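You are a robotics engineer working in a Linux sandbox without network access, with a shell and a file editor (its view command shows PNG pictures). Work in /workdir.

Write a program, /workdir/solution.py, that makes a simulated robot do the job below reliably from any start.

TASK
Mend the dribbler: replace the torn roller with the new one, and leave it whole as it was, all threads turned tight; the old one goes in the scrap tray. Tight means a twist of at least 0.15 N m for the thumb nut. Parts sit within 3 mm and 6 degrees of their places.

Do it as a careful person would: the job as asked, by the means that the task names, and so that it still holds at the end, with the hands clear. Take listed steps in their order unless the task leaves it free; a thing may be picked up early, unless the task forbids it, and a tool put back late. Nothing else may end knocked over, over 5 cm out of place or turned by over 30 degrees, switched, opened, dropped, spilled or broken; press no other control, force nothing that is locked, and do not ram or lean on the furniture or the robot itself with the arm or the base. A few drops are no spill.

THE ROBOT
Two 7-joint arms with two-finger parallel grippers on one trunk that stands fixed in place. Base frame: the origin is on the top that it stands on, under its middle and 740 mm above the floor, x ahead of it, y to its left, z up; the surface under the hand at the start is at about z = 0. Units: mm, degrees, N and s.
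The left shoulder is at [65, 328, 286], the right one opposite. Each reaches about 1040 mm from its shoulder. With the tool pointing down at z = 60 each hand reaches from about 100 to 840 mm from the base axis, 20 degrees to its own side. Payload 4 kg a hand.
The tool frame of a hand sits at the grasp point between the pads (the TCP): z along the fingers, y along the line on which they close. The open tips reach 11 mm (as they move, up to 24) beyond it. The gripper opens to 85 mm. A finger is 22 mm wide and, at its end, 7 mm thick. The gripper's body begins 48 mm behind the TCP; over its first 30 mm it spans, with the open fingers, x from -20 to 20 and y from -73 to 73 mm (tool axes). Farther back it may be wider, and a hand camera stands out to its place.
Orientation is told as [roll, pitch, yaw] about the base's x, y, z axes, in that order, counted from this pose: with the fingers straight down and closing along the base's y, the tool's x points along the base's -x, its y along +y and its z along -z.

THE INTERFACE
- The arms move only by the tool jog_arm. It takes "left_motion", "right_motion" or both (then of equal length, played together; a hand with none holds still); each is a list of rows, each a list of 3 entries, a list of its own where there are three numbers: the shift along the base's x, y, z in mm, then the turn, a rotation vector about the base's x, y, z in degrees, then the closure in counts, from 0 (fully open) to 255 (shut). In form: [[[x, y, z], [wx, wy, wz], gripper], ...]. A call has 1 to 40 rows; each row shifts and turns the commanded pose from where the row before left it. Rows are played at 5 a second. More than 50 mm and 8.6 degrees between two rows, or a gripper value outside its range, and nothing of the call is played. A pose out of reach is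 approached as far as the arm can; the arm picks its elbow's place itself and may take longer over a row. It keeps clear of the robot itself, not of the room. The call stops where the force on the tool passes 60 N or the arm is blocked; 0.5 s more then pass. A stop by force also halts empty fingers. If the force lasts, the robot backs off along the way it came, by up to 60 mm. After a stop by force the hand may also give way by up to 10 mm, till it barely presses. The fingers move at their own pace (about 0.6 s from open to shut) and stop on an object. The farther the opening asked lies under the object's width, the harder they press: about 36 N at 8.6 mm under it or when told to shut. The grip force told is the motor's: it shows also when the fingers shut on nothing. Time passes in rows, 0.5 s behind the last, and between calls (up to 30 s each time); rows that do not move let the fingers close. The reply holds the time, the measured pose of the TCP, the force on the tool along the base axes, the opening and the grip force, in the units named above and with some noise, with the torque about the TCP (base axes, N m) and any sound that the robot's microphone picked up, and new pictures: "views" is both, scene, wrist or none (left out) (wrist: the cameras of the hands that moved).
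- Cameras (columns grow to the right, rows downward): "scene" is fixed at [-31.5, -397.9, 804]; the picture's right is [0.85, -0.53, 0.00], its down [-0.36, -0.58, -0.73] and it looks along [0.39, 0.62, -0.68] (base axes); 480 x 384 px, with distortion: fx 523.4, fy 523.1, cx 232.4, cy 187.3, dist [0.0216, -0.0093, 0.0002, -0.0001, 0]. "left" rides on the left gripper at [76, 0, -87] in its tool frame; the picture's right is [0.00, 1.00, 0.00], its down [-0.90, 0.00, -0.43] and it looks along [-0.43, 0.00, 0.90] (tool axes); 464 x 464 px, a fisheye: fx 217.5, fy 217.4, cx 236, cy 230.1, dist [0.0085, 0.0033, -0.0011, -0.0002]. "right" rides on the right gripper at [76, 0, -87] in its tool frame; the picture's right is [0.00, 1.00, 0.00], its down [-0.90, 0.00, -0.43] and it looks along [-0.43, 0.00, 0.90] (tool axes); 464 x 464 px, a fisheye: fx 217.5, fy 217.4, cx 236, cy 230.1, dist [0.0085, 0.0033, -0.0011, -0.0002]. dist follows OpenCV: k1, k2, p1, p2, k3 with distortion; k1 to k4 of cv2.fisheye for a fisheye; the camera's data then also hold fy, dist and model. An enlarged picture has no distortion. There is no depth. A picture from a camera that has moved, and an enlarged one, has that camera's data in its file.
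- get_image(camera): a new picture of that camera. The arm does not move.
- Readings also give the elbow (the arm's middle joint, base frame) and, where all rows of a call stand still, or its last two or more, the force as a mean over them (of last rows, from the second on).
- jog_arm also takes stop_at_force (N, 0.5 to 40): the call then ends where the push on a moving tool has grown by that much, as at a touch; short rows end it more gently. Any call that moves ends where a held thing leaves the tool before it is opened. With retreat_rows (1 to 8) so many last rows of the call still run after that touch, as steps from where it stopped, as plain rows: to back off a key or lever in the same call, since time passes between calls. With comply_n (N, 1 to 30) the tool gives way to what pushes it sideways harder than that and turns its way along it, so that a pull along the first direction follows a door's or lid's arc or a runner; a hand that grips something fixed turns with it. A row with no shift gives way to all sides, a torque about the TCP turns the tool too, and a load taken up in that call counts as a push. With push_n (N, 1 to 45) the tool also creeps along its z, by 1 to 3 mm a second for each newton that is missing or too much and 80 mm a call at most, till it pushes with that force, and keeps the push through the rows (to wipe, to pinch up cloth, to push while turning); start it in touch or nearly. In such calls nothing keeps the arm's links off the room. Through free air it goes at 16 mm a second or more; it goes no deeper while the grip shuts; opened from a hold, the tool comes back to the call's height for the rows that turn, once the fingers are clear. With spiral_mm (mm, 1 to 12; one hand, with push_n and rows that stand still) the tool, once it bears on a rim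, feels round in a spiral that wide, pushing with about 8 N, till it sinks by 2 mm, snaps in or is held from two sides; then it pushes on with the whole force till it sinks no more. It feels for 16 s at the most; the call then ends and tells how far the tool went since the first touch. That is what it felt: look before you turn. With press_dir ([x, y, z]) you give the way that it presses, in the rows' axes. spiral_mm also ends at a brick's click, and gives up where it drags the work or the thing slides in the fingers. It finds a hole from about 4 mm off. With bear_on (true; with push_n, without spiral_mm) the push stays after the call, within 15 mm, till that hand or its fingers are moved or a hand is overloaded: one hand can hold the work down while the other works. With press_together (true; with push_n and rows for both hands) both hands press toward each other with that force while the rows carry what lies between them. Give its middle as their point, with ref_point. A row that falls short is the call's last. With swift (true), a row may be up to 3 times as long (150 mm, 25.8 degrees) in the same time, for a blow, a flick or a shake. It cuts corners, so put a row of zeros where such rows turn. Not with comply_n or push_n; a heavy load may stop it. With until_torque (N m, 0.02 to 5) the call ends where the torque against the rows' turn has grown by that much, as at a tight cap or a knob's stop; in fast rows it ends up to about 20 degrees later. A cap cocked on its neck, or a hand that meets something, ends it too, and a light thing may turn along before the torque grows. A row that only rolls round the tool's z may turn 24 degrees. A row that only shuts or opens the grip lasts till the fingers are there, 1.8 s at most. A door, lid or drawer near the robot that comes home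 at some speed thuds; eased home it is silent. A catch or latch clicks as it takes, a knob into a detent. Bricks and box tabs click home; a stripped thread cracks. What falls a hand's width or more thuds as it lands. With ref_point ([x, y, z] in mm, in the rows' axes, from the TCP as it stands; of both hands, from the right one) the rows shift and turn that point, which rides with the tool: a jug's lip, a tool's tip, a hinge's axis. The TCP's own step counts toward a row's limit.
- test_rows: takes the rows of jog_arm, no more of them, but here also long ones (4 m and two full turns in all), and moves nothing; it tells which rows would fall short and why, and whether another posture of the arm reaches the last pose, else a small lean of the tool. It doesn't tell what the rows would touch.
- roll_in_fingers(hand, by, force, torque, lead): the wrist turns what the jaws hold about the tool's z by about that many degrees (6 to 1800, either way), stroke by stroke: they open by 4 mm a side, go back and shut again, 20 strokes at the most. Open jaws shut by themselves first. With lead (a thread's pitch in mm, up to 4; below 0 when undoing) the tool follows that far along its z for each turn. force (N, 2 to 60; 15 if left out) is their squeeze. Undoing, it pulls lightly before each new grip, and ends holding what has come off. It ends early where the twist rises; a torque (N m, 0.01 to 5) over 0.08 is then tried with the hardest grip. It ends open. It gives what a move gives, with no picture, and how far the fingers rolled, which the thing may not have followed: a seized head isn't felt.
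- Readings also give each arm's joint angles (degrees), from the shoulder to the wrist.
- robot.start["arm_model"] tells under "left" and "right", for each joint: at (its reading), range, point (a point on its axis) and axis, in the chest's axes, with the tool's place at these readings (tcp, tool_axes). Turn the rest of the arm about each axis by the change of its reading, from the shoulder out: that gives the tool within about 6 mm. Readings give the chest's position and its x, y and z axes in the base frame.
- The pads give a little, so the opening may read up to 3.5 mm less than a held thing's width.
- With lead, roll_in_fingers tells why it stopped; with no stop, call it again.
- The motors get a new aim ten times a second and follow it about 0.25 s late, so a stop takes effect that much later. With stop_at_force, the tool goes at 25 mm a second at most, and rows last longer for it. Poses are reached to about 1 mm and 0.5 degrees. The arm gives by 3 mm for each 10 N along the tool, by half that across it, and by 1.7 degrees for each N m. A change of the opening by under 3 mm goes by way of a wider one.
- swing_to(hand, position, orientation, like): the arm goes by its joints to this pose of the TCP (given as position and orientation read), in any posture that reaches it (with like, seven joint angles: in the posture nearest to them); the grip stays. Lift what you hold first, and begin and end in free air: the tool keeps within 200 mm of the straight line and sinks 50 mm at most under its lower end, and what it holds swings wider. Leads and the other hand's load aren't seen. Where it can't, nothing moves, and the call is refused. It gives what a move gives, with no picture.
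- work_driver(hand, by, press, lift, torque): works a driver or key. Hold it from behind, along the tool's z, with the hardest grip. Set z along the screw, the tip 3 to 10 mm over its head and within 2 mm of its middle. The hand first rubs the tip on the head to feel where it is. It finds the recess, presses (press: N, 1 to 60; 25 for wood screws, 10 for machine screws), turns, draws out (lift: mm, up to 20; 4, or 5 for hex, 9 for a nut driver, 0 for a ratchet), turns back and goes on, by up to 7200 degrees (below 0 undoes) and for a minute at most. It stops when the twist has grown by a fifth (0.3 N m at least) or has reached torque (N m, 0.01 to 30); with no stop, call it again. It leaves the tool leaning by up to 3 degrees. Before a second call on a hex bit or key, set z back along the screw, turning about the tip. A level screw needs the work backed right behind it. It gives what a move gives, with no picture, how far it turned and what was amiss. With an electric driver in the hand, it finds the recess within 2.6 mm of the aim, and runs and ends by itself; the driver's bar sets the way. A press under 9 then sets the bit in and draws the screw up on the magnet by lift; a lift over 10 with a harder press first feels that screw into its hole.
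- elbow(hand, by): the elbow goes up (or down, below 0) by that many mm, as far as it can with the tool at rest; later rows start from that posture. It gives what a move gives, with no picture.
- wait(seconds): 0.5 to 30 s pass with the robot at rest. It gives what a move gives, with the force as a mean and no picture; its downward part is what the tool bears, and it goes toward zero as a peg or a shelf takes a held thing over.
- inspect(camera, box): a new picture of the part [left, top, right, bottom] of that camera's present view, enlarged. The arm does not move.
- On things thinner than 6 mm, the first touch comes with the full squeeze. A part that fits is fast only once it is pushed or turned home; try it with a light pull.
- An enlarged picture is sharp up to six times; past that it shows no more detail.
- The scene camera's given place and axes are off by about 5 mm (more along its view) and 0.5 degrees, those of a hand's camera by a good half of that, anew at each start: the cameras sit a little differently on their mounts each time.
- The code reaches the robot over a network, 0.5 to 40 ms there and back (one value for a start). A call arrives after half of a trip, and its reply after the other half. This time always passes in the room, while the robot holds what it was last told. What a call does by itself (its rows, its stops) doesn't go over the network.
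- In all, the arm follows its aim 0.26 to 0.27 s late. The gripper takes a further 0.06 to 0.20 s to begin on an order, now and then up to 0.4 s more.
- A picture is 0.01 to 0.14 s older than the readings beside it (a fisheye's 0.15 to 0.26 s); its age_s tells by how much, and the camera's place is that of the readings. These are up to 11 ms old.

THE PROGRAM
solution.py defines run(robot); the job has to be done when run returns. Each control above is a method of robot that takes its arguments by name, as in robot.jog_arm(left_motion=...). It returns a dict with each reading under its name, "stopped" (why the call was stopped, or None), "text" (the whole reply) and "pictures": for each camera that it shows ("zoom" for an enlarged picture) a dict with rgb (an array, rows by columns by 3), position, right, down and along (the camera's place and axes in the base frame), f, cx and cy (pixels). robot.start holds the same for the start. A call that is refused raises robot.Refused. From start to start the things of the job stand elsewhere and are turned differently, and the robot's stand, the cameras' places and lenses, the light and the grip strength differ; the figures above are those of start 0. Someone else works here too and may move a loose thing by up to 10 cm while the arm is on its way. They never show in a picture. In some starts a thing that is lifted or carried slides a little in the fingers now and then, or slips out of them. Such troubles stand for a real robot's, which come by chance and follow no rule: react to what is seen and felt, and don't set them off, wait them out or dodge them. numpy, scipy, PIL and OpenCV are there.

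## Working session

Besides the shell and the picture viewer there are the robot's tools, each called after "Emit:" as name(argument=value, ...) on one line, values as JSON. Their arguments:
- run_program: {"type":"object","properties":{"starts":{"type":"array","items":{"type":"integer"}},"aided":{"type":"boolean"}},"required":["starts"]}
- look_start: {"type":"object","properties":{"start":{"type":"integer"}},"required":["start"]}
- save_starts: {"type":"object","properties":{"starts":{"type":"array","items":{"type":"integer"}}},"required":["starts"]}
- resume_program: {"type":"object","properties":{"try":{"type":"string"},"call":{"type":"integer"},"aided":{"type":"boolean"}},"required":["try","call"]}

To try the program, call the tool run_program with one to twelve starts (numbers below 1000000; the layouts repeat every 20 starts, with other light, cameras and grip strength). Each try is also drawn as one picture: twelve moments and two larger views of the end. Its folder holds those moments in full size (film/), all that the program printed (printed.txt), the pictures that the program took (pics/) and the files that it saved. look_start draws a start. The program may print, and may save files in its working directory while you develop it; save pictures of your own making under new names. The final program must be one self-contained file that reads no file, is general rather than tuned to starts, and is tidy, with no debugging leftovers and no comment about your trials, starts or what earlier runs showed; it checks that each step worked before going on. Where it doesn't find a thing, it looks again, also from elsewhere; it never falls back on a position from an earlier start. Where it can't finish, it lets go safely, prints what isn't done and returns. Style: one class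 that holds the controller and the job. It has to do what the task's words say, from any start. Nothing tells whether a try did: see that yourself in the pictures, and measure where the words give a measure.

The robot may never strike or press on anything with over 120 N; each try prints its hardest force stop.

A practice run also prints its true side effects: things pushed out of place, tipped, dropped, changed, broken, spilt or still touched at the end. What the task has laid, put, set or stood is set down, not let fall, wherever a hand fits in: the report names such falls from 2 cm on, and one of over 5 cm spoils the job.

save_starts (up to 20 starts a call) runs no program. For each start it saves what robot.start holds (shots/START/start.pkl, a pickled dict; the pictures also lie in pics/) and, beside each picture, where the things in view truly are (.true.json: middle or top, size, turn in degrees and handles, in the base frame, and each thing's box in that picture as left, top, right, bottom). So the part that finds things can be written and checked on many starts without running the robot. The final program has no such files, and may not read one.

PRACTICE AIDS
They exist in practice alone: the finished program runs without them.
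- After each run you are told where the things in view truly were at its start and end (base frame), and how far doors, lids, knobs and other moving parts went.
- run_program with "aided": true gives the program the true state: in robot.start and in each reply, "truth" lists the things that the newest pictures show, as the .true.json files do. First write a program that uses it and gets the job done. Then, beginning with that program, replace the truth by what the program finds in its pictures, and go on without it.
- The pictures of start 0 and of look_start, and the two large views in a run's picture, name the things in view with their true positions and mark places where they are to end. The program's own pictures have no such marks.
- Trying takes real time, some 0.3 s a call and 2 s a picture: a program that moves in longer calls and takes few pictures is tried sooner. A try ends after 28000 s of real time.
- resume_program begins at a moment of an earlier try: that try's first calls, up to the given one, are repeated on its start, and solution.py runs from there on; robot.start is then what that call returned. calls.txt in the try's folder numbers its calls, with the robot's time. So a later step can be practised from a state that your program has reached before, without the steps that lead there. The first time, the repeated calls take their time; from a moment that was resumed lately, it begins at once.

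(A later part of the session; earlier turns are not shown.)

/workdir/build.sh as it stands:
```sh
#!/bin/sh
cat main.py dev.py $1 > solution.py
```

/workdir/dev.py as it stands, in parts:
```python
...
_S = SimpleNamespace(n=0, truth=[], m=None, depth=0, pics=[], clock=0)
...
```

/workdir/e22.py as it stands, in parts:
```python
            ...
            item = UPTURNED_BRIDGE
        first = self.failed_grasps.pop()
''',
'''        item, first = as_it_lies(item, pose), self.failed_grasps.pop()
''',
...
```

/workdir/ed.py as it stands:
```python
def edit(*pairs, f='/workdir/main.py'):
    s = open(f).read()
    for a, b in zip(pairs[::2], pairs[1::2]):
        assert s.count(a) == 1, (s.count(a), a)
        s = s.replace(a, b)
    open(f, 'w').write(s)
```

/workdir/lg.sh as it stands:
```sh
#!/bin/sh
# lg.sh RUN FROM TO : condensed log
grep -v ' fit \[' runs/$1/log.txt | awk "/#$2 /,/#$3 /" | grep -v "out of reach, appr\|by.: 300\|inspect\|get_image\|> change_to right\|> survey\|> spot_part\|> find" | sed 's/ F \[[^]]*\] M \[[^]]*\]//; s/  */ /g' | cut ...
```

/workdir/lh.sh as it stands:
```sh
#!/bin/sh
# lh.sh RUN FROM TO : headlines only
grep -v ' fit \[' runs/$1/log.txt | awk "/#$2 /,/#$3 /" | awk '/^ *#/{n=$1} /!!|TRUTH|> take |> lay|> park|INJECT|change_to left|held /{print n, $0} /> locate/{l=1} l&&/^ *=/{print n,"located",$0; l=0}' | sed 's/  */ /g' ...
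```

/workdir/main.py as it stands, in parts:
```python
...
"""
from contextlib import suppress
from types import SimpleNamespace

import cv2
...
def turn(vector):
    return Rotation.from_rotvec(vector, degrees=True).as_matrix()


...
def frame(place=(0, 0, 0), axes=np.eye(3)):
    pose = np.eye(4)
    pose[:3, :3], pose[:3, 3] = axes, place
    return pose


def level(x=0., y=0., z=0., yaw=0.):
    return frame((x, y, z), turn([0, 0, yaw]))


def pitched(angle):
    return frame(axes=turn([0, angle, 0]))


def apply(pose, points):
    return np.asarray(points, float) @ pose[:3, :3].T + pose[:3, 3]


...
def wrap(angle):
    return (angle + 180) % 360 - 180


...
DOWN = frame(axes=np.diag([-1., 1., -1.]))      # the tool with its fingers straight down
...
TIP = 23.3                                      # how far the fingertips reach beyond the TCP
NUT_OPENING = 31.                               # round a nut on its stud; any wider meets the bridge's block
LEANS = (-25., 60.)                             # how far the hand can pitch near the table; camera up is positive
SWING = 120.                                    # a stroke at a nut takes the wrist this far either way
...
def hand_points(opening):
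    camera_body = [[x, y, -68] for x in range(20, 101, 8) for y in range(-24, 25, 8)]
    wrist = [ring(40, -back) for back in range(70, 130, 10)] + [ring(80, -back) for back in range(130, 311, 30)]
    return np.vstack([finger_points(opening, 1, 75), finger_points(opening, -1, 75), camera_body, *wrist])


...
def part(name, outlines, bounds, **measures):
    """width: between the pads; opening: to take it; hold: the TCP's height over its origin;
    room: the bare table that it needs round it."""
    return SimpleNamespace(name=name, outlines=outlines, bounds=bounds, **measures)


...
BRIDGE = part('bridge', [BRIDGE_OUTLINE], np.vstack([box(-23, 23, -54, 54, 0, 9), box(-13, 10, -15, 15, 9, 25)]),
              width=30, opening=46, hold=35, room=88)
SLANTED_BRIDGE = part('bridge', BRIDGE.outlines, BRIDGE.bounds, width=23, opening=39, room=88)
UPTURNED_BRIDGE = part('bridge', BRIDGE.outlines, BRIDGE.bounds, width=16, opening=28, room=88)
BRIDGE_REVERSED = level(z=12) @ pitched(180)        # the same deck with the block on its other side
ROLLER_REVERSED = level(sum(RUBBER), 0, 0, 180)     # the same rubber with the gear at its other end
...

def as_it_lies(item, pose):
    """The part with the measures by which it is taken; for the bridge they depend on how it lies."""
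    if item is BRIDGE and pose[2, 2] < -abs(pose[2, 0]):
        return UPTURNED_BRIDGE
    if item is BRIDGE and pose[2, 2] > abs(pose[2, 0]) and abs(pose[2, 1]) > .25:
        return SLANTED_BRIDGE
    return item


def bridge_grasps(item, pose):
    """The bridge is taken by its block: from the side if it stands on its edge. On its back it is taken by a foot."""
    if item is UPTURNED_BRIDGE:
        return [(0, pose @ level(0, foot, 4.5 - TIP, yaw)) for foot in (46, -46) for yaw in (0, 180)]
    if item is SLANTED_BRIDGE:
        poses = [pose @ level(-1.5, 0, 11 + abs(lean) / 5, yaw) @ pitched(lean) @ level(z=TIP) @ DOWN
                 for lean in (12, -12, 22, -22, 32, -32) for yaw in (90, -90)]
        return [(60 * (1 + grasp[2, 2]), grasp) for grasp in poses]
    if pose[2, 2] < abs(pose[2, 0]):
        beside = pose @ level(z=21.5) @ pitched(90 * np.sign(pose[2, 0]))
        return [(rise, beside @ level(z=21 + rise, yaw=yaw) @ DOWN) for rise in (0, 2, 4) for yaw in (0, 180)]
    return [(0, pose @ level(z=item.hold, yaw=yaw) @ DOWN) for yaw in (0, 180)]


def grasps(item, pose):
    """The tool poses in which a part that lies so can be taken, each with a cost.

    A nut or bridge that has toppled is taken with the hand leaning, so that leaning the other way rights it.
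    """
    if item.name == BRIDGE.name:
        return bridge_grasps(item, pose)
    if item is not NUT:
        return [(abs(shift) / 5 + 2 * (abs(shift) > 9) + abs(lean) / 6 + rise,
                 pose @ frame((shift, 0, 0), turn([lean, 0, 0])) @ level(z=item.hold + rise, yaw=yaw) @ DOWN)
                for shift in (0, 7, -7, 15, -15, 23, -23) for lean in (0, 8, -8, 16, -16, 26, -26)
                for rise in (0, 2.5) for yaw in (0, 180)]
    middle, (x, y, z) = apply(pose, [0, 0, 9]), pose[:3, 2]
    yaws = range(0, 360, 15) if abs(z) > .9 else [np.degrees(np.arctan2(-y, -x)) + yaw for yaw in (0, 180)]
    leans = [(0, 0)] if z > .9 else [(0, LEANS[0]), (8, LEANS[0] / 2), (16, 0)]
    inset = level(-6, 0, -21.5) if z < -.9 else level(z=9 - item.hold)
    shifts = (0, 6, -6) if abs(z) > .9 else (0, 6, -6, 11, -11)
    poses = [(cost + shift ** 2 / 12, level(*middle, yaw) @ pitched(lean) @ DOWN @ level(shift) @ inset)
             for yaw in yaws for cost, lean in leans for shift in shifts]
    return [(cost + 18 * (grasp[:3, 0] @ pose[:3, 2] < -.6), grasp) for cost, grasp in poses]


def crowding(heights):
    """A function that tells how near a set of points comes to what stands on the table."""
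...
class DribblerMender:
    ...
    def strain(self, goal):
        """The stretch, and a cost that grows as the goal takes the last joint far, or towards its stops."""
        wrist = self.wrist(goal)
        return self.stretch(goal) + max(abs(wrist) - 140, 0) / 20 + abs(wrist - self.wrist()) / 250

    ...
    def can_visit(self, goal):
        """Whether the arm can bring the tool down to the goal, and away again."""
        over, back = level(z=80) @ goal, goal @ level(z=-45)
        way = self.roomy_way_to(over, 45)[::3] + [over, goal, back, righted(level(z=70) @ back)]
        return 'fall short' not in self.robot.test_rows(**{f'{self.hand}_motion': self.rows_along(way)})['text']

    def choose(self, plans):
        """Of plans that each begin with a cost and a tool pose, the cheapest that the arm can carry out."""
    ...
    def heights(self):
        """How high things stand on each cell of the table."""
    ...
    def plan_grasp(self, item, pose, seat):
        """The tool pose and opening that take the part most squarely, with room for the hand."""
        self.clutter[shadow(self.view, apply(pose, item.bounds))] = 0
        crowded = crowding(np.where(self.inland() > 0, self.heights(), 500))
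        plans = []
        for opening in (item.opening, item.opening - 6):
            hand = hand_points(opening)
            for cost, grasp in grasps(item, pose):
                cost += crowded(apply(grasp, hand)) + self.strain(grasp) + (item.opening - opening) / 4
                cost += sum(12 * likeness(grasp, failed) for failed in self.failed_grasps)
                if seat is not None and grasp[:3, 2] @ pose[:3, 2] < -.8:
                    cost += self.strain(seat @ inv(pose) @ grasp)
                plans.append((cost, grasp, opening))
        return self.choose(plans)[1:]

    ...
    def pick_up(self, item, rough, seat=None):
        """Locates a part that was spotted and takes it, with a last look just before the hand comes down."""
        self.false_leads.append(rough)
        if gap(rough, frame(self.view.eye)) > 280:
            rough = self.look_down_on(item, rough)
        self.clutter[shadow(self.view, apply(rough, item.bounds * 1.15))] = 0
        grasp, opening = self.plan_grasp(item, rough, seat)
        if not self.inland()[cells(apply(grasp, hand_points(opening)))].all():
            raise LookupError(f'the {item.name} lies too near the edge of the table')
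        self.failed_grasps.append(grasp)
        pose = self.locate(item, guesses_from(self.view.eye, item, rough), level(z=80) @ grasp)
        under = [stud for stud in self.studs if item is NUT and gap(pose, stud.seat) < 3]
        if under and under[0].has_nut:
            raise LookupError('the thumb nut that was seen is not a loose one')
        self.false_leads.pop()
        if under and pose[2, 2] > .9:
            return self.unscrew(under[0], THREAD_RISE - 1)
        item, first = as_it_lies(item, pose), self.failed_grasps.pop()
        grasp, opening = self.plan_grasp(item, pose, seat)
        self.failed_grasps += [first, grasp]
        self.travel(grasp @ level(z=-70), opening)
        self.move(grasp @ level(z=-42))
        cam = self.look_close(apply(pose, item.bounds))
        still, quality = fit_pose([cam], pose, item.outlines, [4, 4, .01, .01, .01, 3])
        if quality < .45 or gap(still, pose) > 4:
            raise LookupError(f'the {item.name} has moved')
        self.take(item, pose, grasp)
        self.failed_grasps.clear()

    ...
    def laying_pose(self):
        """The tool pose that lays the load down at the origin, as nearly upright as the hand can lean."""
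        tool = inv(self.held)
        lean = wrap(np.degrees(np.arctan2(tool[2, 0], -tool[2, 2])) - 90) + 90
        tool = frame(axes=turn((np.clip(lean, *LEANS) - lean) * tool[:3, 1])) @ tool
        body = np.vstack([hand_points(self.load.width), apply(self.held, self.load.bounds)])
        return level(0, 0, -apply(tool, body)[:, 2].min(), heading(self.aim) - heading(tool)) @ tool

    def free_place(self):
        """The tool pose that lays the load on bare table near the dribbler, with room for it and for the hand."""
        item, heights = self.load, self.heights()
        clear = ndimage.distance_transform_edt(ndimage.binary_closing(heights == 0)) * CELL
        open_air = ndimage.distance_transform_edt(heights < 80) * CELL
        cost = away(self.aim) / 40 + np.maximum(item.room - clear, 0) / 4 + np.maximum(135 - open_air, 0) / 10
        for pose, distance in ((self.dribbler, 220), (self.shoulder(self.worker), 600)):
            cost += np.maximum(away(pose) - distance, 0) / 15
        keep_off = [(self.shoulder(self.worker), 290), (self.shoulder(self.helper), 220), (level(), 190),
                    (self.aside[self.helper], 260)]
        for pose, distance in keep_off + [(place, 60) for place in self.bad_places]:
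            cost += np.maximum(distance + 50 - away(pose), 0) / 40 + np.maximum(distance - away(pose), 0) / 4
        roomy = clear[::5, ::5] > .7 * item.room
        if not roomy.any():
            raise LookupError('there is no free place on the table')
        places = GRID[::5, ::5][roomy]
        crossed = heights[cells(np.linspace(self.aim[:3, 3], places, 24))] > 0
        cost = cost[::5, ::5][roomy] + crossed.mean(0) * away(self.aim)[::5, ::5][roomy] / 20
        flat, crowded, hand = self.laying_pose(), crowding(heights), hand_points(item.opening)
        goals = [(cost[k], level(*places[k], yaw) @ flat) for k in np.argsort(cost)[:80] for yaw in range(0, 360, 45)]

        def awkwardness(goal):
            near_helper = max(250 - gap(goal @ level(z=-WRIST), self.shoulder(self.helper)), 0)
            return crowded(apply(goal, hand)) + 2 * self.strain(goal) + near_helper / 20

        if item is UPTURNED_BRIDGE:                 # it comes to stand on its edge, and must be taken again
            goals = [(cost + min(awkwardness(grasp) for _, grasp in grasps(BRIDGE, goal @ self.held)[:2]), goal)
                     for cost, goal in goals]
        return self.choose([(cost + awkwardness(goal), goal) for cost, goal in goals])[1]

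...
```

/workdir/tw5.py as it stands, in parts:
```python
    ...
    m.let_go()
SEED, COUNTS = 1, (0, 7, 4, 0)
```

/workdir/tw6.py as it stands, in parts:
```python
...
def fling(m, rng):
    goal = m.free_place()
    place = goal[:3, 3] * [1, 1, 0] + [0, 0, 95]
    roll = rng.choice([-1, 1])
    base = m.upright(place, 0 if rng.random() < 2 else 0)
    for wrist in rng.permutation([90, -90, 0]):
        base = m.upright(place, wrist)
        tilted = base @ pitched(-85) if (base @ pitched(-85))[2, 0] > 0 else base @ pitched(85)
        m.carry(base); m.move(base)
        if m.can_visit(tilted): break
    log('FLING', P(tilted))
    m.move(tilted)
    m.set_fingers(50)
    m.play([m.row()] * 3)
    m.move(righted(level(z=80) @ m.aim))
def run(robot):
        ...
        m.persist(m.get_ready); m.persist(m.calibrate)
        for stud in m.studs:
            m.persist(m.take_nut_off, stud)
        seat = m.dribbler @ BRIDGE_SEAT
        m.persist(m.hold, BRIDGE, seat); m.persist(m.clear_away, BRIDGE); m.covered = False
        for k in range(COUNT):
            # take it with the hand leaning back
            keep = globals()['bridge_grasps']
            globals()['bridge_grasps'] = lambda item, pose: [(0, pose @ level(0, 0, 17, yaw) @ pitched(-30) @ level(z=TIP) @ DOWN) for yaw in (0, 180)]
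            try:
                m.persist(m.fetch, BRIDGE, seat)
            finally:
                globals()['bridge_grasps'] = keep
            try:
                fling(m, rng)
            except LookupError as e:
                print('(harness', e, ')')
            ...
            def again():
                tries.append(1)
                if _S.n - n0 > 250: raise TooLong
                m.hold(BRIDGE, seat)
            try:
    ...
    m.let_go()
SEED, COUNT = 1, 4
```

```bash
cd /workdir && ./lg.sh 030_start4 284 303 220;  ./lg.sh 030_start4 229 243 220
```

```text
 > take bridge [157.96 110.55 1.09] [ 0.18 0.75 172.24] [145.94 112.3 38.11] [ -0.22 -30.75 -7.65]
 #285 489 9r {'stop_at_force': 4} [145.5, 112.9, 36.9] [0.0, -30.8, -7.6] w 46.2 j7 31.7 ez 564 
 #286 490 1r [145.1, 114.2, 37.0] [-0.1, -30.8, -7.6] w 29.7 j7 31.9 ez 564 
 #287 492 5r {'stop_at_force': 15} [144.5, 114.3, 62.7] [0.1, -30.8, -7.7] w 29.7 j7 34.3 ez 578 
 > free_place
 #288 test_rows every row is in reach
 = [159.46 118.8 39.09] [ 0.11 -25. 172.35]
 > carry [159.46 118.8 95. ] [ 0. 0. 168.12]
 #289 499 27r [160.1, 121.5, 84.2] [0.1, 0.0, 168.2] w 29.7 j7 -79.4 ez 623 
 #290 500 2r [159.7, 121.0, 93.6] [0.1, 0.0, 168.3] w 29.7 j7 -79.6 ez 627 
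 #291 test_rows right hand would fall short: row 7 (row 7: the arm would meet the robot's body; short by 5.0 mm and 0.0 degrees; another posture of the arm reaches th
 > carry [159.46 118.8 95. ] [ 0. 0. -101.88]
 #292 504 15r [160.2, 121.2, 85.0] [0.1, 0.0, -102.0] w 29.7 j7 -8.2 ez 622 
 #293 505 2r [159.7, 120.3, 95.1] [0.1, 0.0, -102.1] w 29.7 j7 -8.0 ez 627 
 #294 test_rows right hand would fall short: row 3, 4, 5, 6, 7, 8 (row 3: joint 4 at its end (1 is at the shoulder); short by 0.0 mm and 5.0 degrees; another posture 
 > carry [159.46 118.8 95. ] [ 0. 0. -11.88]
 #295 508 15r [159.9, 119.5, 85.7] [-0.2, 0.1, -11.9] w 29.7 j7 63.3 ez 600 
 #296 509 2r [160.2, 120.9, 95.1] [-0.2, 0.1, -12.0] w 29.7 j7 63.8 ez 606 
 #297 test_rows every row is in reach
 FLING [159.46 118.8 95. ] [ -0. 85. -11.88]
 #298 512 12r [160.4, 119.3, 95.7] [1.5, 84.9, -10.8] w 29.7 j7 113.6 ez 244 
 #299 513 1r [160.4, 119.3, 95.6] [1.5, 84.9, -10.8] w 49.6 j7 113.6 ez 244 
 #300 514 3r [160.4, 119.3, 95.6] [1.5, 84.9, -10.8] w 49.6 j7 113.6 ez 244 
 #301 518 12r [159.7, 119.9, 177.1] [0.0, 0.1, -12.0] w 49.6 j7 66.3 ez 629 
 > fetch bridge [360.07 99.98 46. ] [ 0. 0. -0.02] [360.07 99.98 46. ] [ 0. 0. -0.02]
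 #302 520 8r [400.1, 50.4, 329.3] [0.0, 0.3, -0.1] w 85.2 j7 112.8 ez 634 
 > take bridge [151.06 109.5 1.22] [ 0.39 0.68 -19.42] [162.38 105.24 38.26] [ -0.46 -30.68 160.81]
 #230 417 9r {'stop_at_force': 4} [160.5, 107.8, 41.5] [-0.7, -30.5, 161.1] w 46.6 j7 -23.1 ez 547 
 #231 418 1r [160.6, 107.4, 42.5] [-0.6, -30.5, 161.1] w 30.1 j7 -23.3 ez 546 
 #232 420 5r {'stop_at_force': 15} [161.0, 107.6, 68.6] [-0.8, -30.5, 161.1] w 30.1 j7 -26.2 ez 568 
 > free_place
 #233 test_rows every row is in reach
 = [145.35 128.04 43.96] [ -0.13 -25. 160.81]
 > carry [145.35 128.04 95. ] [ 0. 0. -9.96]
 #234 427 27r [144.1, 128.8, 92.4] [0.0, -0.1, -9.9] w 30.1 j7 95.1 ez 627 
 #235 428 2r [145.5, 127.0, 87.4] [0.0, -0.1, -9.9] w 30.1 j7 95.3 ez 626 
 #236 429 2r [146.2, 128.1, 94.1] [0.0, -0.1, -9.9] w 30.1 j7 95.2 ez 627 
 #237 test_rows every row is in reach
 FLING [145.35 128.04 95. ] [ 0. 85. -9.96]
 #238 432 12r [145.9, 128.5, 95.0] [0.5, 85.2, -9.4] w 30.1 j7 143.5 ez 369 
 #239 433 1r [145.9, 128.5, 95.0] [0.5, 85.2, -9.5] w 50.1 j7 143.5 ez 369 
 #240 434 3r [145.9, 128.5, 95.0] [0.5, 85.2, -9.5] w 50.1 j7 143.5 ez 369 
 #241 437 12r [145.3, 128.4, 174.5] [0.0, 0.1, -9.8] w 49.7 j7 90.8 ez 658 
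 > fetch bridge [360.07 99.98 46. ] [ 0. 0. -0.02] [360.07 99.98 46. ] [ 0. 0. -0.02]
 #242 439 8r [400.1, 51.3, 328.8] [0.0, 0.0, 0.1] w 85.0 j7 133.2 ez 657 
```

```bash
cd /workdir && cat > e25.py <<'EOF'
from ed import edit
s=open('main.py').read()
a=s.index('def as_it_lies'); b=s.index('def grasps(item, pose):')
edit(s[a:b], '''def bridge_grasps(item, pose):
    """The bridge is taken by its block, from above or, if it stands on its edge, from the side; else by a foot."""
    if item is BRIDGE:
        tips = [(0, level(z=11.7))] + [(0, level(-1.5, 0, 23.5) @ pitched(side)) for side in (90, -90)]
    elif item is BRIDGE_ENDWAYS:
        tips = [(15, level(-1.5, 0, 11 + abs(lean) / 5, 90) @ pitched(lean)) for lean in (12, -12, 22, -22, 32, -32)]
    else:
        tips = [(25, level(0, foot, 4.7 - abs(lean) / 6) @ pitched(180 + lean))
                for foot in (46, -46) for lean in (0, 25, -25, 50, -50)]
    poses = [(cost, pose @ tip @ level(z=TIP, yaw=yaw) @ DOWN) for cost, tip in tips for yaw in (0, 180)]
    return [(cost + 60 * (1 + grasp[2, 2]), grasp) for cost, grasp in poses if grasp[2, 2] < -.4]


''',
'''              width=30, opening=46, hold=35, room=88)
SLANTED_BRIDGE = part('bridge', BRIDGE.outlines, BRIDGE.bounds, width=23, opening=39, room=88)
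UPTURNED_BRIDGE = part('bridge', BRIDGE.outlines, BRIDGE.bounds, width=16, opening=28, room=88)
''', '''              width=30, opening=46, room=88)
BRIDGE_ENDWAYS = part('bridge', BRIDGE.outlines, BRIDGE.bounds, width=23, opening=39, room=88)
BRIDGE_BY_FOOT = part('bridge', BRIDGE.outlines, BRIDGE.bounds, width=16, opening=28, room=88)
''',
'''LEANS = (-25., 60.)  ''', '''LEANS = (-40., 60.)  ''',
'''[(0, LEANS[0]), (8, LEANS[0] / 2), (16, 0)]''', '''[(0, -25), (8, -12), (16, 0)]''',
'''        """The tool pose and opening that take the part most squarely, with room for the hand."""
''', '''        """The tool pose, opening and kind of hold that take the part most squarely, with room for the hand."""
''',
'''        for opening in (item.opening, item.opening - 6):
            hand = hand_points(opening)
            for cost, grasp in grasps(item, pose):
                cost += crowded(apply(grasp, hand)) + self.strain(grasp) + (item.opening - opening) / 4
''', '''        for kind, narrower in product([item] + [BRIDGE_ENDWAYS, BRIDGE_BY_FOOT] * (item is BRIDGE), (0, 6)):
            hand = hand_points(kind.opening - narrower)
            for cost, grasp in grasps(kind, pose):
                cost += crowded(apply(grasp, hand)) + self.strain(grasp) + narrower / 4
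''',
'''                plans.append((cost, grasp, opening))
''', '''                plans.append((cost, grasp, kind.opening - narrower, kind))
''',
'''from contextlib import suppress
''', '''from contextlib import suppress
from itertools import product
''',
'''        grasp, opening = self.plan_grasp(item, rough, seat)
''', '''        grasp, opening, _ = self.plan_grasp(item, rough, seat)
''',
'''        item, first = as_it_lies(item, pose), self.failed_grasps.pop()
        grasp, opening = self.plan_grasp(item, pose, seat)
''', '''        first = self.failed_grasps.pop()
        grasp, opening, item = self.plan_grasp(item, pose, seat)
''',
'''        """The tool pose that lays the load down at the origin, as nearly upright as the hand can lean."""
        tool = inv(self.held)
        lean = wrap(np.degrees(np.arctan2(tool[2, 0], -tool[2, 2])) - 90) + 90
        tool = frame(axes=turn((np.clip(lean, *LEANS) - lean) * tool[:3, 1])) @ tool
''', '''        """The tool pose that lays the load down at the origin, as nearly upright as the hand can lean.

        A bridge that is held by a foot is set on its edge.
        """
        tool = inv(self.held)
        lean = wanted = wrap(np.degrees(np.arctan2(tool[2, 0], -tool[2, 2])) - 90) + 90
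        if self.load is BRIDGE_BY_FOOT:
            wanted = lean - 130 if lean < 190 else lean - 230
        tool = frame(axes=turn((np.clip(wanted, *LEANS) - lean) * tool[:3, 1])) @ tool
''',
'''        if item is UPTURNED_BRIDGE:                 # it comes to stand on its edge, and must be taken again
            goals = [(cost + min(awkwardness(grasp) for _, grasp in grasps(BRIDGE, goal @ self.held)[:2]), goal)
                     for cost, goal in goals]
''', '''        if item is BRIDGE_BY_FOOT:                  # it must be taken again, from the side
            goals = [(cost + min(awkwardness(grasp) for _, grasp in grasps(BRIDGE, goal @ self.held)), goal)
                     for cost, goal in goals]
''')
edit("lambda item, pose: [(0, pose @ level(0, 0, 17, yaw) @ pitched(-30) @ level(z=TIP) @ DOWN) for yaw in (0, 180)]", "lambda item, pose: [(0, pose @ level(0, 0, 17, yaw) @ pitched(-30) @ level(z=TIP) @ DOWN) for yaw in (0, 180) if item is BRIDGE]",
"        if m.can_visit(tilted): break", "        if m.can_visit(tilted) and crowding(m.heights())(apply(tilted, hand_points(50))) < 5: break",
"SEED, COUNT = 1, 4", "SEED, COUNT = 2, 4", f='tw6.py')
EOF
python3 e25.py; grep -n "LEANS\|UPTURNED\|SLANTED" main.py; ./build.sh tw6.py; python3 -c "import solution"; rm -f log.txt
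```

```text
100:LEANS = (-40., 60.)                             # how far the hand can pitch near the table; camera up is positive
1171:        tool = frame(axes=turn((np.clip(wanted, *LEANS) - lean) * tool[:3, 1])) @ tool
```

Emit:
run_program(starts=[0,1,2,4,12,17], aided=true)

```text
start 0: the program ran to its end; ended at 970 s after 625 calls; force stops 0; side effects: none; picture: runs/031_start0/film.png
truly, at the start (base frame, mm): new roller middle [471.0, 82.0, 9.0], turned 40.0 degrees; bearing bridge middle [360.0, 100.0, 58.0], turned -90.0 degrees; thumb nut middle [372.0, 146.0, 62.0], turned -90.0 degrees; thumb nut middle [372.0, 54.0, 62.0], turned -90.0 degrees; torn roller middle [349.0, 100.0, 40.0], turned -90.0 degrees; scrap top [445.0, -135.0, 4.0], turned -90.0 degrees; roller rest middle [300.0, -90.0, 6.0], turned -90.0 degrees; scrap tray middle [445.0, -135.0, 15.0], turned -90.0 degrees; leaflet middle [612.0, 301.0, 133.0], turned -91.0 degrees
truly, at the end (base frame, mm): new roller middle [471.0, 82.0, 9.0], turned 40.0 degrees; bearing bridge middle [211.0, 30.0, 13.0], turned -116.0 degrees; thumb nut middle [249.0, 130.0, 7.0], turned -79.0 degrees; thumb nut middle [460.0, 0.0, 7.0], turned -84.0 degrees; torn roller middle [349.0, 100.0, 40.0], turned -90.0 degrees; scrap top [445.0, -135.0, 4.0], turned -90.0 degrees; roller rest middle [300.0, -90.0, 6.0], turned -90.0 degrees; scrap tray middle [445.0, -135.0, 15.0], turned -90.0 degrees
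[198 t=368] (harness the bridge slipped out of the fingers )
[218 t=398] OK calls 198 218 tries 1
[271 t=463] OK calls 253 271 tries 1
[434 t=694] OK calls 309 434 tries 2
[615 t=957] OK calls 469 615 tries 2

start 1: the program ran to its end; ended at 881 s after 550 calls; force stops 0; side effects: none; picture: runs/031_start1/film.png
truly, at the start (base frame, mm): new roller middle [228.0, 89.0, 9.0], turned 142.0 degrees; bearing bridge middle [360.0, 100.0, 58.0], turned -90.0 degrees; thumb nut middle [372.0, 146.0, 62.0], turned -90.0 degrees; thumb nut middle [372.0, 54.0, 62.0], turned -90.0 degrees; torn roller middle [349.0, 100.0, 40.0], turned -90.0 degrees; scrap top [445.0, -135.0, 4.0], turned -90.0 degrees; leaflet middle [560.0, 250.0, 133.0], turned -98.0 degrees; scrap tray middle [445.0, -135.0, 15.0], turned -90.0 degrees; roller rest middle [183.0, -25.0, 6.0], turned -99.0 degrees
truly, at the end (base frame, mm): new roller middle [228.0, 89.0, 9.0], turned 142.0 degrees; bearing bridge middle [300.0, -140.0, 13.0], turned 62.0 degrees; thumb nut middle [250.0, 161.0, 7.0], turned -79.0 degrees; thumb nut middle [339.0, -40.0, 7.0], turned -83.0 degrees; torn roller middle [349.0, 100.0, 40.0], turned -90.0 degrees; scrap top [445.0, -135.0, 4.0], turned -90.0 degrees; scrap tray middle [445.0, -135.0, 15.0], turned -90.0 degrees; roller rest middle [183.0, -25.0, 6.0], turned -99.0 degrees
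[292 t=506] OK calls 201 292 tries 2
[345 t=582] OK calls 327 345 tries 1
[459 t=744] OK calls 386 459 tries 1
[540 t=870] OK calls 494 540 tries 1

start 2: the program ran to its end; ended at 1031 s after 676 calls; force stops 0; side effects: none; picture: runs/031_start2/film.png
truly, at the start (base frame, mm): new roller middle [382.0, 10.0, 9.0], turned 153.0 degrees; bearing bridge middle [325.0, -99.0, 58.0], turned -45.0 degrees; thumb nut middle [301.0, -58.0, 62.0], turned -45.0 degrees; thumb nut middle [366.0, -123.0, 62.0], turned -45.0 degrees; torn roller middle [318.0, -107.0, 40.0], turned -45.0 degrees; scrap top [552.0, -205.0, 4.0], turned -45.0 degrees; leaflet middle [424.0, 151.0, 133.0], turned -51.0 degrees; roller rest middle [417.0, -276.0, 6.0], turned -45.0 degrees; scrap tray middle [552.0, -205.0, 15.0], turned -45.0 degrees
truly, at the end (base frame, mm): new roller middle [382.0, 10.0, 9.0], turned 153.0 degrees; bearing bridge middle [510.0, -370.0, 13.0], turned -12.0 degrees; thumb nut middle [180.0, -60.0, 7.0], turned -176.0 degrees; thumb nut middle [410.0, -59.0, 7.0], turned 155.0 degrees; torn roller middle [318.0, -107.0, 40.0], turned -45.0 degrees; scrap top [552.0, -205.0, 4.0], turned -45.0 degrees; roller rest middle [417.0, -276.0, 6.0], turned -45.0 degrees; scrap tray middle [552.0, -205.0, 15.0], turned -45.0 degrees; leaflet middle [424.0, 151.0, 133.0], turned -51.0 degrees
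[330 t=565] OK calls 227 330 tries 1
[440 t=707] OK calls 368 440 tries 1
[556 t=868] OK calls 481 556 tries 1
[666 t=1018] OK calls 591 666 tries 1

start 4: the program ran to its end; ended at 853 s after 534 calls; force stops 0; side effects: none; picture: runs/031_start4/film.png
truly, at the start (base frame, mm): new roller middle [244.0, 30.0, 9.0], turned -95.0 degrees; bearing bridge middle [360.0, 100.0, 58.0], turned -90.0 degrees; thumb nut middle [372.0, 146.0, 62.0], turned -90.0 degrees; thumb nut middle [372.0, 54.0, 62.0], turned -90.0 degrees; torn roller middle [349.0, 100.0, 40.0], turned -90.0 degrees; scrap top [445.0, -135.0, 4.0], turned -90.0 degrees; scrap tray middle [445.0, -135.0, 15.0], turned -90.0 degrees; leaflet middle [552.0, 204.0, 133.0], turned -98.0 degrees; roller rest middle [300.0, -90.0, 6.0], turned -90.0 degrees
truly, at the end (base frame, mm): new roller middle [244.0, 30.0, 9.0], turned -95.0 degrees; bearing bridge middle [141.0, 130.0, 13.0], turned -98.0 degrees; thumb nut middle [370.0, 230.0, 7.0], turned -82.0 degrees; thumb nut middle [249.0, 141.0, 7.0], turned -83.0 degrees; torn roller middle [349.0, 100.0, 40.0], turned -90.0 degrees; scrap top [445.0, -135.0, 4.0], turned -90.0 degrees; roller rest middle [300.0, -90.0, 6.0], turned -90.0 degrees; leaflet middle [552.0, 204.0, 133.0], turned -98.0 degrees
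[244 t=436] OK calls 208 244 tries 2
[334 t=566] OK calls 286 334 tries 1
[454 t=745] OK calls 376 454 tries 1
[496 t=802] (harness the hand did not get to [129. 132.  95.] )
[524 t=841] OK calls 496 524 tries 1

start 12: the program ran to its end; ended at 1023 s after 695 calls; force stops 0; side effects: none; picture: runs/031_start12/film.png
truly, at the start (base frame, mm): new roller middle [493.0, -121.0, 9.0], turned 166.0 degrees; bearing bridge middle [361.0, -134.0, 58.0], turned -45.0 degrees; thumb nut middle [337.0, -93.0, 62.0], turned -45.0 degrees; thumb nut middle [402.0, -158.0, 62.0], turned -45.0 degrees; torn roller middle [353.0, -142.0, 40.0], turned -45.0 degrees; scrap top [587.0, -240.0, 4.0], turned -45.0 degrees; leaflet middle [468.0, 117.0, 133.0], turned -44.0 degrees; roller rest middle [453.0, -311.0, 6.0], turned -45.0 degrees; scrap tray middle [587.0, -240.0, 15.0], turned -45.0 degrees
truly, at the end (base frame, mm): new roller middle [493.0, -121.0, 9.0], turned 166.0 degrees; bearing bridge middle [360.0, -419.0, 13.0], turned -60.0 degrees; thumb nut middle [240.0, -59.0, 7.0], turned -33.0 degrees; thumb nut middle [460.0, -210.0, 7.0], turned -167.0 degrees; torn roller middle [353.0, -142.0, 40.0], turned -45.0 degrees; scrap top [587.0, -240.0, 4.0], turned -45.0 degrees; roller rest middle [453.0, -311.0, 6.0], turned -45.0 degrees; scrap tray middle [587.0, -240.0, 15.0], turned -45.0 degrees; leaflet middle [468.0, 117.0, 133.0], turned -44.0 degrees
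[272 t=474] OK calls 199 272 tries 1
[465 t=718] OK calls 310 465 tries 2
[575 t=863] OK calls 503 575 tries 1
[685 t=1010] OK calls 613 685 tries 1

start 17: the program ran to its end; ended at 829 s after 554 calls; force stops 0; side effects: none; picture: runs/031_start17/film.png
truly, at the start (base frame, mm): new roller middle [395.0, 148.0, 9.0], turned -101.0 degrees; bearing bridge middle [310.0, 50.0, 58.0], turned -90.0 degrees; thumb nut middle [322.0, 96.0, 62.0], turned -90.0 degrees; thumb nut middle [322.0, 4.0, 62.0], turned -90.0 degrees; scrap top [395.0, -185.0, 4.0], turned -90.0 degrees; leaflet middle [543.0, 123.0, 133.0], turned -91.0 degrees; scrap tray middle [395.0, -185.0, 15.0], turned -90.0 degrees; roller rest middle [250.0, -140.0, 6.0], turned -90.0 degrees
truly, at the end (base frame, mm): new roller middle [395.0, 148.0, 9.0], turned -101.0 degrees; bearing bridge middle [151.0, 137.0, 16.0], turned 111.0 degrees; thumb nut middle [330.0, 190.0, 7.0], turned 154.0 degrees; thumb nut middle [321.0, -70.0, 7.0], turned -128.0 degrees; torn roller middle [299.0, 50.0, 40.0], turned -90.0 degrees; scrap top [395.0, -185.0, 4.0], turned -90.0 degrees; roller rest middle [250.0, -140.0, 6.0], turned -90.0 degrees; leaflet middle [543.0, 123.0, 133.0], turned -91.0 degrees; scrap tray middle [395.0, -185.0, 15.0], turned -90.0 degrees
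[552 t=826] FAILED calls 205 552
```

```bash
cd /workdir && for a in "031_start17 205 552" "031_start0 309 434" "031_start0 469 615" "031_start12 310 465" "031_start1 201 292" "031_start4 208 244" "031_start2 227 330"; do echo == $a; ./lh.sh $a 140 | grep -v "> park\|located" | head -36; done
```

```text
== 031_start17 205 552
#216 TRUTH bearing bridge [190.0, 121.0, 13.0] -117.0 180
#221 > take bridge [190.06 121.05 25.29] [ -0.28 -0.9 152.8 ] [169.25 79.93 43.66] [ -0.28 -0.9 152.8 ]
#228 > lay [159.91 178.33 37.73] [-0.13 50. 17.8 ]
#244 TRUTH bearing bridge [151.0, 128.0, 16.0] 108.0 130
#251 > take bridge [159.8 130.51 24.18] [ 0.28 -48.68 -162.49] [175.86 87.43 50.02] [ 0.18 1.32 -162.28]
#258 > lay [176.23 86.93 49.12] [ 0.07 0.18 -162.28]
#273 TRUTH bearing bridge [150.0, 128.0, 16.0] 108.0 130
#280 > take bridge [159.63 130.65 24.26] [ 0.15 -48.3 -162.37] [175.56 87.5 50.05] [ 0.1 1.7 -162.26]
#287 > lay [176.93 87.11 48.34] [ -0.03 -0. -162.26]
#302 TRUTH bearing bridge [150.0, 127.0, 16.0] 108.0 130
#309 > take bridge [159.49 130.05 23.94] [ 0.05 -48.59 -161.99] [175.78 86.99 49.66] [ 0.03 1.41 -161.96]
#316 > lay [177.51 87.36 49.04] [ 0.07 0.29 -161.96]
#320 !! Trying again: the bridge cannot be taken squarely.
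#331 TRUTH bearing bridge [151.0, 127.0, 16.0] 109.0 130
#338 > take bridge [159.88 129.96 23.94] [ -0.48 -48.17 -161.06] [176.45 86.85 49.39] [ -0.32 1.83 -161.42]
#345 > lay [177.41 87.21 49.27] [ -0.24 0.07 -161.42]
#360 TRUTH bearing bridge [151.0, 127.0, 16.0] 109.0 130
#367 > take bridge [160. 130.37 24.42] [ 0.23 -48.31 -160.79] [177.16 87.72 50.25] [ 0.15 1.68 -160.61]
#374 > lay [178.2 87.62 48.96] [ -0.04 0.22 -160.61]
#389 TRUTH bearing bridge [151.0, 127.0, 16.0] 110.0 130
#396 > take bridge [159.79 129.84 24.34] [ -0.16 -48.24 -160.1 ] [177.25 87.18 49.97] [ -0.1 1.76 -160.22]
#403 > lay [177.47 87.42 48.97] [ 0.05 -0.06 -160.22]
#418 TRUTH bearing bridge [150.0, 127.0, 16.0] 110.0 130
#425 > take bridge [159.19 130.12 24.27] [ 0.3 -48.64 -160.54] [176.7 87.62 50.12] [ 0.2 1.36 -160.31]
#432 > lay [178.48 87.75 48.83] [ -0.01 0.14 -160.31]
#436 !! Trying again: the bridge cannot be taken squarely.
#447 TRUTH bearing bridge [151.0, 126.0, 16.0] 110.0 130
#454 > take bridge [160.1 129.62 24.1 ] [ 0.21 -48.58 -159.82] [178.08 87.29 49.91] [ 0.14 1.42 -159.66]
#461 > lay [177.68 97.53 48.54] [ 0.08 -0.02 -159.66]
#476 TRUTH bearing bridge [149.0, 137.0, 16.0] 110.0 130
#483 > take bridge [158.39 139.6 24.06] [ 0. -48.44 -160.5 ] [175.71 96.93 49.76] [ 0. 1.56 -160.5 ]
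#490 > lay [177.83 87.45 49.13] [ -0.15 -0.26 -160.5 ]
#505 TRUTH bearing bridge [151.0, 126.0, 16.0] 110.0 130
#512 > take bridge [159.86 129.08 24.13] [ 0.16 -48.4 -159.92] [177.66 86.67 49.92] [ 0.11 1.6 -159.8 ]
#519 > lay [178.14 97.76 49.4 ] [ 0.22 -0. -159.8 ]
#534 TRUTH bearing bridge [150.0, 137.0, 16.0] 111.0 130
== 031_start0 309 434
#320 TRUTH bearing bridge [173.0, -6.0, 13.0] 46.0 180
#325 > take bridge [173.02 -5.57 25.21] [ 0.46 -0.39 136.51] [141.56 -38.93 44.18] [ 0.46 -0.39 136.51]
#332 > lay [213.22 86.44 37.7 ] [-0.22 50.09 1.51]
#348 TRUTH bearing bridge [192.0, 40.0, 18.0] -82.0 120
#355 > take bridge [202.66 41.12 25.28] [ -0.41 -59.26 -172.09] [203.44 87.53 50.3 ] [ -0.21 -9.26 -172.42]
#362 > lay [179.04 -4.16 49.49] [ -0.13 -0.04 -37.42]
#377 TRUTH bearing bridge [218.0, 26.0, 18.0] 56.0 120
#382 > take bridge [209.47 31.76 25.22] [ -0.35 -59.18 -33.71] [236.75 13.39 34.47] [ 0.21 -30.82 145.89]
#385 !! Trying again: the bridge slipped out of the fingers.
#386 #386 629 4r [236.9, 13.9, 64.6] [0.2, -30.9, 145.7] F [0.3, -0.1, 0.5] M [0.04, 0.01, -0.03] w 0.0 j7 -42.0 ez 613 stopped in row 2 (ri
#397 TRUTH bearing bridge [219.0, 27.0, 18.0] 56.0 120
#403 > take bridge [209.95 32.86 25.39] [ -0.18 58.66 145.89] [235.99 15.3 31.78] [ 0.11 31.34 -33.9 ]
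#410 > lay [207.33 26.18 49.37] [ 0.22 -40. -123.9 ]
#426 TRUTH bearing bridge [206.0, 25.0, 13.0] -35.0 0
#431 > take bridge [206.35 24.61 1.36] [ 0.05 -0.58 55.38] [206.17 24.3 36.36] [ -0.05 0.58 -124.62]
== 031_start0 469 615
#479 TRUTH bearing bridge [210.0, 38.0, 13.0] 73.0 180
#484 > take bridge [209.9 37.29 25.65] [ -0.23 -0.55 163.29] [223.27 81.22 44.44] [ -0.23 -0.55 163.29]
#491 > lay [210.42 77.84 37.59] [ -0.2 49.85 163.29]
#507 TRUTH bearing bridge [216.0, 27.0, 18.0] 70.0 120
#512 !! Trying again: the bridge has moved.
#523 TRUTH bearing bridge [216.0, 27.0, 18.0] 70.0 120
#529 > take bridge [206.13 30.59 25.39] [ -0.15 -59.2 -19.76] [237.05 19.42 34.66] [ -0.09 30.8 -19.93]
#536 > lay [241.14 18.73 21.19] [ -0.05 60. -19.93]
#551 TRUTH bearing bridge [231.0, 23.0, 13.0] 66.0 180
#556 > take bridge [230.75 22.73 25.85] [ -0.07 -0.28 156.04] [249.51 64.71 44.5 ] [ -0.07 -0.28 156.04]
#563 > lay [215.22 77.98 37.07] [ -0.11 49.88 156.04]
#579 TRUTH bearing bridge [216.0, 28.0, 18.0] 65.0 120
#584 > take bridge [206.36 32. 25.39] [ 0.24 -59.29 -25.7 ] [236.02 17.83 34.71] [ -0.14 -30.71 154.58]
#591 > lay [228.33 25.86 43.41] [ 0.38 60. -25.42]
#607 TRUTH bearing bridge [211.0, 34.0, 13.0] -115.0 0
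#612 > take bridge [210.72 34.28 1.04] [ -0. -0.19 -25.56] [210.61 34.33 36.04] [ 0. 0.19 154.44]
== 031_start12 310 465
#321 TRUTH bearing bridge [368.0, -401.0, 13.0] -41.0 180
#326 > take bridge [ 368.09 -401.12 25.93] [-0.13 -0.13 48.55] [ 402.51 -431.58 44.64] [-0.13 -0.13 48.55]
#333 > lay [ 413.77 -449.91 37.68] [-0.05 50.13 48.55]
#348 TRUTH bearing bridge [365.0, -434.0, 18.0] -44.0 120
#353 > take bridge [ 372.07 -426.81 25.79] [ -0.13 -59.36 -133.56] [ 410.14 -453.59 50.58] [ 0.07 9.36 46.34]
#360 > lay [ 385.8 -439.12 49.59] [ 0.01 0.04 46.34]
#375 TRUTH bearing bridge [344.0, -413.0, 18.0] -48.0 120
#380 > take bridge [ 351.41 -406.36 25.85] [ -0.2 -59.39 -137.33] [ 387.63 -435.63 50.61] [ 0.11 9.39 42.51]
#387 > lay [ 393.26 -452. 49.14] [ 0.14 -0.09 42.51]
#402 TRUTH bearing bridge [355.0, -424.0, 18.0] -50.0 120
#407 > take bridge [ 362.93 -417.05 25.71] [ 0.04 -59.35 -140.04] [ 397.78 -447.85 50.57] [-0.02 9.35 39.98]
#414 > lay [ 391.48 -453.55 49.34] [-0.15 -0.15 39.98]
#418 !! Trying again: the bridge cannot be taken squarely.
#429 TRUTH bearing bridge [355.0, -425.0, 18.0] -53.0 120
#435 > take bridge [ 363.6 -418.49 25.59] [ 0.53 -59.48 -143.79] [ 337.23 -438.06 35.02] [ -0.31 -30.52 36.83]
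#442 > lay [ 358.19 -403.94 43.47] [ 0.13 60. 36.83]
#457 TRUTH bearing bridge [343.0, -415.0, 13.0] -53.0 0
#462 > take bridge [ 342.73 -415.24 1.14] [-0.65 1.28 36.28] [ 343.12 -414.46 36.13] [ 0.65 -1.28 -143.72]
== 031_start1 201 292
#211 TRUTH bearing bridge [295.0, -118.0, 13.0] -137.0 180
#216 !! Trying again: the bridge has moved.
#227 TRUTH bearing bridge [221.0, -112.0, 13.0] -136.0 180
#232 > take bridge [ 220.39 -111.91 26.07] [ -0.14 -0.46 -46.17] [253.5 -79.91 44.56] [ -0.14 -0.46 -46.17]
#239 > lay [ 342.49 -117.89 37.68] [ 0.1 49.86 -46.17]
#254 TRUTH bearing bridge [295.0, -134.0, 18.0] -135.0 120
#259 > take bridge [ 302.44 -141.61 25.44] [ -0.26 -58.76 135.66] [ 278.95 -118.5 34.46] [ 0.16 -31.24 -44.65]
#266 > lay [ 308.75 -139.91 44.5 ] [-0.08 60. 0.35]
#284 TRUTH bearing bridge [291.0, -139.0, 13.0] -89.0 0
#289 > take bridge [ 290.95 -139.39 1.05] [0.55 0.44 0.57] [ 291.22 -139.72 36.05] [ -0.55 -0.44 -179.43]
== 031_start4 208 244
#219 TRUTH bearing bridge [103.0, 138.0, 13.0] -101.0 0
#224 !! Trying again: the bridge has moved.
#235 TRUTH bearing bridge [140.0, 77.0, 13.0] -101.0 0
#241 > take bridge [140.58 77.46 0.87] [ -0.39 1.13 -11.14] [141.3 77.56 35.86] [ -0.39 1.13 -11.14]
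== 031_start2 227 330
#237 TRUTH bearing bridge [364.0, -404.0, 13.0] 166.0 180
#242 > take bridge [ 364.13 -404.29 25.92] [ 0.07 -0.19 -104.4 ] [ 408.68 -415.66 44.57] [-0.07 0.19 75.6 ]
#249 > lay [ 458.08 -427.57 36.07] [-0.11 49.81 75.6 ]
#266 TRUTH bearing bridge [408.0, -440.0, 16.0] 166.0 130
#271 > take bridge [ 409.64 -431.23 24.55] [ -0.41 -49.21 -103.98] [ 454.93 -440.27 50. ] [ 0.27 -0.79 75.7 ]
#278 > lay [ 475.19 -428.64 50.08] [-0.17 -0.11 75.7 ]
#295 TRUTH bearing bridge [428.0, -429.0, 16.0] 166.0 130
#300 > take bridge [ 430.1 -420.22 24.5 ] [ -0.08 -49.15 -104.04] [ 421.83 -453.19 27.88] [ 0.07 -40.85 75.86]
#307 > lay [ 438.36 -415.04 43.71] [ 0.06 60. 30.86]
#322 TRUTH bearing bridge [421.0, -425.0, 13.0] 122.0 0
#327 > take bridge [ 420.93 -424.83 1.14] [ 0.51 -0.86 -148.41] [ 421.22 -424.29 36.14] [-0.51 0.86 31.59]
```

```bash
cd /workdir && ./lg.sh 031_start17 224 252 330 | grep -v "^ *#[0-9]* [0-9]* [0-9]*r"; ./lg.sh 031_start12 329 356 330 | grep -v "^ *#[0-9]* [0-9]* [0-9]*r"
```

```text
 > park
 > free_place
 #225 test_rows every row is in reach
 = [159.91 178.33 37.73] [-0.13 50. 17.8 ]
 > carry [159.91 178.33 37.73] [-0.13 50. 17.8 ]
 > lay [159.91 178.33 37.73] [-0.13 50. 17.8 ]
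 > fetch bridge [309.93 49.87 46. ] [ 0. 0. -0.01] [309.93 49.87 46. ] [ 0. 0. -0.01]
 = [150.81 134.67 0. ] [ 0. 0. -162.72]
 = [150.81 134.67 0. ] [ 0. 0. -162.72]
 > plan_grasp bridge [150.81 134.67 0. ] [ 0. 0. -162.72] [309.93 49.87 46. ] [ 0. 0. -0.01]
 #237 test_rows every row is in reach
 = [150.81 134.67 35. ] [ 0. 0. -162.72] 46 bridge
 > pick_up bridge [150.81 134.67 0. ] [ 0. 0. -162.72] [309.93 49.87 46. ] [ 0. 0. -0.01]
 > plan_grasp bridge [150.81 134.67 0. ] [ 0. 0. -162.72] [309.93 49.87 46. ] [ 0. 0. -0.01]
 #238 test_rows every row is in reach
 = [150.81 134.67 35. ] [ 0. 0. -162.72] 46 bridge
 > locate bridge . [150.81 134.67 115. ] [ 0. 0. -162.72]
 = [159.8 130.51 24.18] [ 0.28 -48.68 -162.49]
 TRUTH bearing bridge [151.0, 128.0, 16.0] 108.0 130
 > plan_grasp bridge [159.8 130.51 24.18] [ 0.28 -48.68 -162.49] [309.93 49.87 46. ] [ 0. 0. -0.01]
 #245 test_rows right hand would fall short: row 10, 11, 12, 13 (row 10: the arm would meet the robot's body; short by 0.0 mm and 7.0 degrees; another posture of the 
 #246 test_rows right hand would fall short: row 2, 3, 4, 5, 6 (row 2: the arm would meet the robot's body; short by 0.0 mm and 3.0 degrees; another posture of the ar
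 #247 test_rows every row is in reach
 = [175.86 87.43 50.02] [ 0.18 1.32 -162.28] 28 bridge
 > take bridge [159.8 130.51 24.18] [ 0.28 -48.68 -162.49] [175.86 87.43 50.02] [ 0.18 1.32 -162.28]
 > park
 > free_place
 #330 test_rows every row is in reach
 = [ 413.77 -449.91 37.68] [-0.05 50.13 48.55]
 > carry [ 413.77 -449.91 37.68] [-0.05 50.13 48.55]
 > lay [ 413.77 -449.91 37.68] [-0.05 50.13 48.55]
 > fetch bridge [ 360.66 -134.25 46. ] [ 0. 0. 45.01] [ 360.66 -134.25 46. ] [ 0. 0. 45.01]
 = [ 371.27 -441.34 0. ] [ 0. 0. -133.32]
 = [ 371.27 -441.34 0. ] [ 0. 0. -133.32]
 > plan_grasp bridge [ 371.27 -441.34 0. ] [ 0. 0. -133.32] [ 360.66 -134.25 46. ] [ 0. 0. 45.01]
 #341 test_rows every row is in reach
 = [ 371.27 -441.34 35. ] [ 0. 0. 46.68] 46 bridge
 > pick_up bridge [ 371.27 -441.34 0. ] [ 0. 0. -133.32] [ 360.66 -134.25 46. ] [ 0. 0. 45.01]
 > plan_grasp bridge [ 371.27 -441.34 0. ] [ 0. 0. -133.32] [ 360.66 -134.25 46. ] [ 0. 0. 45.01]
 #342 test_rows every row is in reach
 = [ 371.27 -441.34 35. ] [ 0. 0. 46.68] 46 bridge
 > locate bridge . [ 371.27 -441.34 115. ] [ 0. 0. 46.68]
 = [ 372.07 -426.81 25.79] [ -0.13 -59.36 -133.56]
 TRUTH bearing bridge [365.0, -434.0, 18.0] -44.0 120
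 > plan_grasp bridge [ 372.07 -426.81 25.79] [ -0.13 -59.36 -133.56] [ 360.66 -134.25 46. ] [ 0. 0. 45.01]
 #349 test_rows every row is in reach
 = [ 410.14 -453.59 50.58] [ 0.07 9.36 46.34] 28 bridge
 > take bridge [ 372.07 -426.81 25.79] [ -0.13 -59.36 -133.56] [ 410.14 -453.59 50.58] [ 0.07 9.36 46.34]
```

```bash
cd /workdir && cat > e26.py <<'EOF'
from ed import edit
edit(
'''        lean = wanted = wrap(np.degrees(np.arctan2(tool[2, 0], -tool[2, 2])) - 90) + 90
''', '''        lean = wanted = wrap(np.degrees(np.arctan2(tool[2, 0], -tool[2, 2])) - 80) + 80
''',
'''        tips = [(25, level(0, foot,''', '''        tips = [(35, level(0, foot,''',
'''        if item is BRIDGE_BY_FOOT:                  # it must be taken again, from the side
            goals = [(cost + min(awkwardness(grasp) for _, grasp in grasps(BRIDGE, goal @ self.held)), goal)
                     for cost, goal in goals]
        return self.choose([(cost + awkwardness(goal), goal) for cost, goal in goals])[1]
''', '''        plans = [(cost + awkwardness(goal), goal) for cost, goal in goals]
        if item is BRIDGE_BY_FOOT:                  # it must be taken again there, from the side
            plans = [(cost + 2 * awkwardness(grasp), grasp, goal)
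                     for cost, goal in plans for _, grasp in grasps(BRIDGE, goal @ self.held)]
        return self.choose(plans)[-1]
''')
edit("SEED, COUNTS = 1, (0, 7, 4, 0)", "SEED, COUNTS = 2, (3, 7, 0, 0)",
'''            tries.append(1)
''', '''            tries.append(1)
            if _S.n - n0 > 250: raise RuntimeError('too long')
''', f='tw5.py')
EOF
python3 e26.py; ./build.sh tw6.py; python3 -c "import solution"; rm -f log.txt
```

```text
(no output)
```

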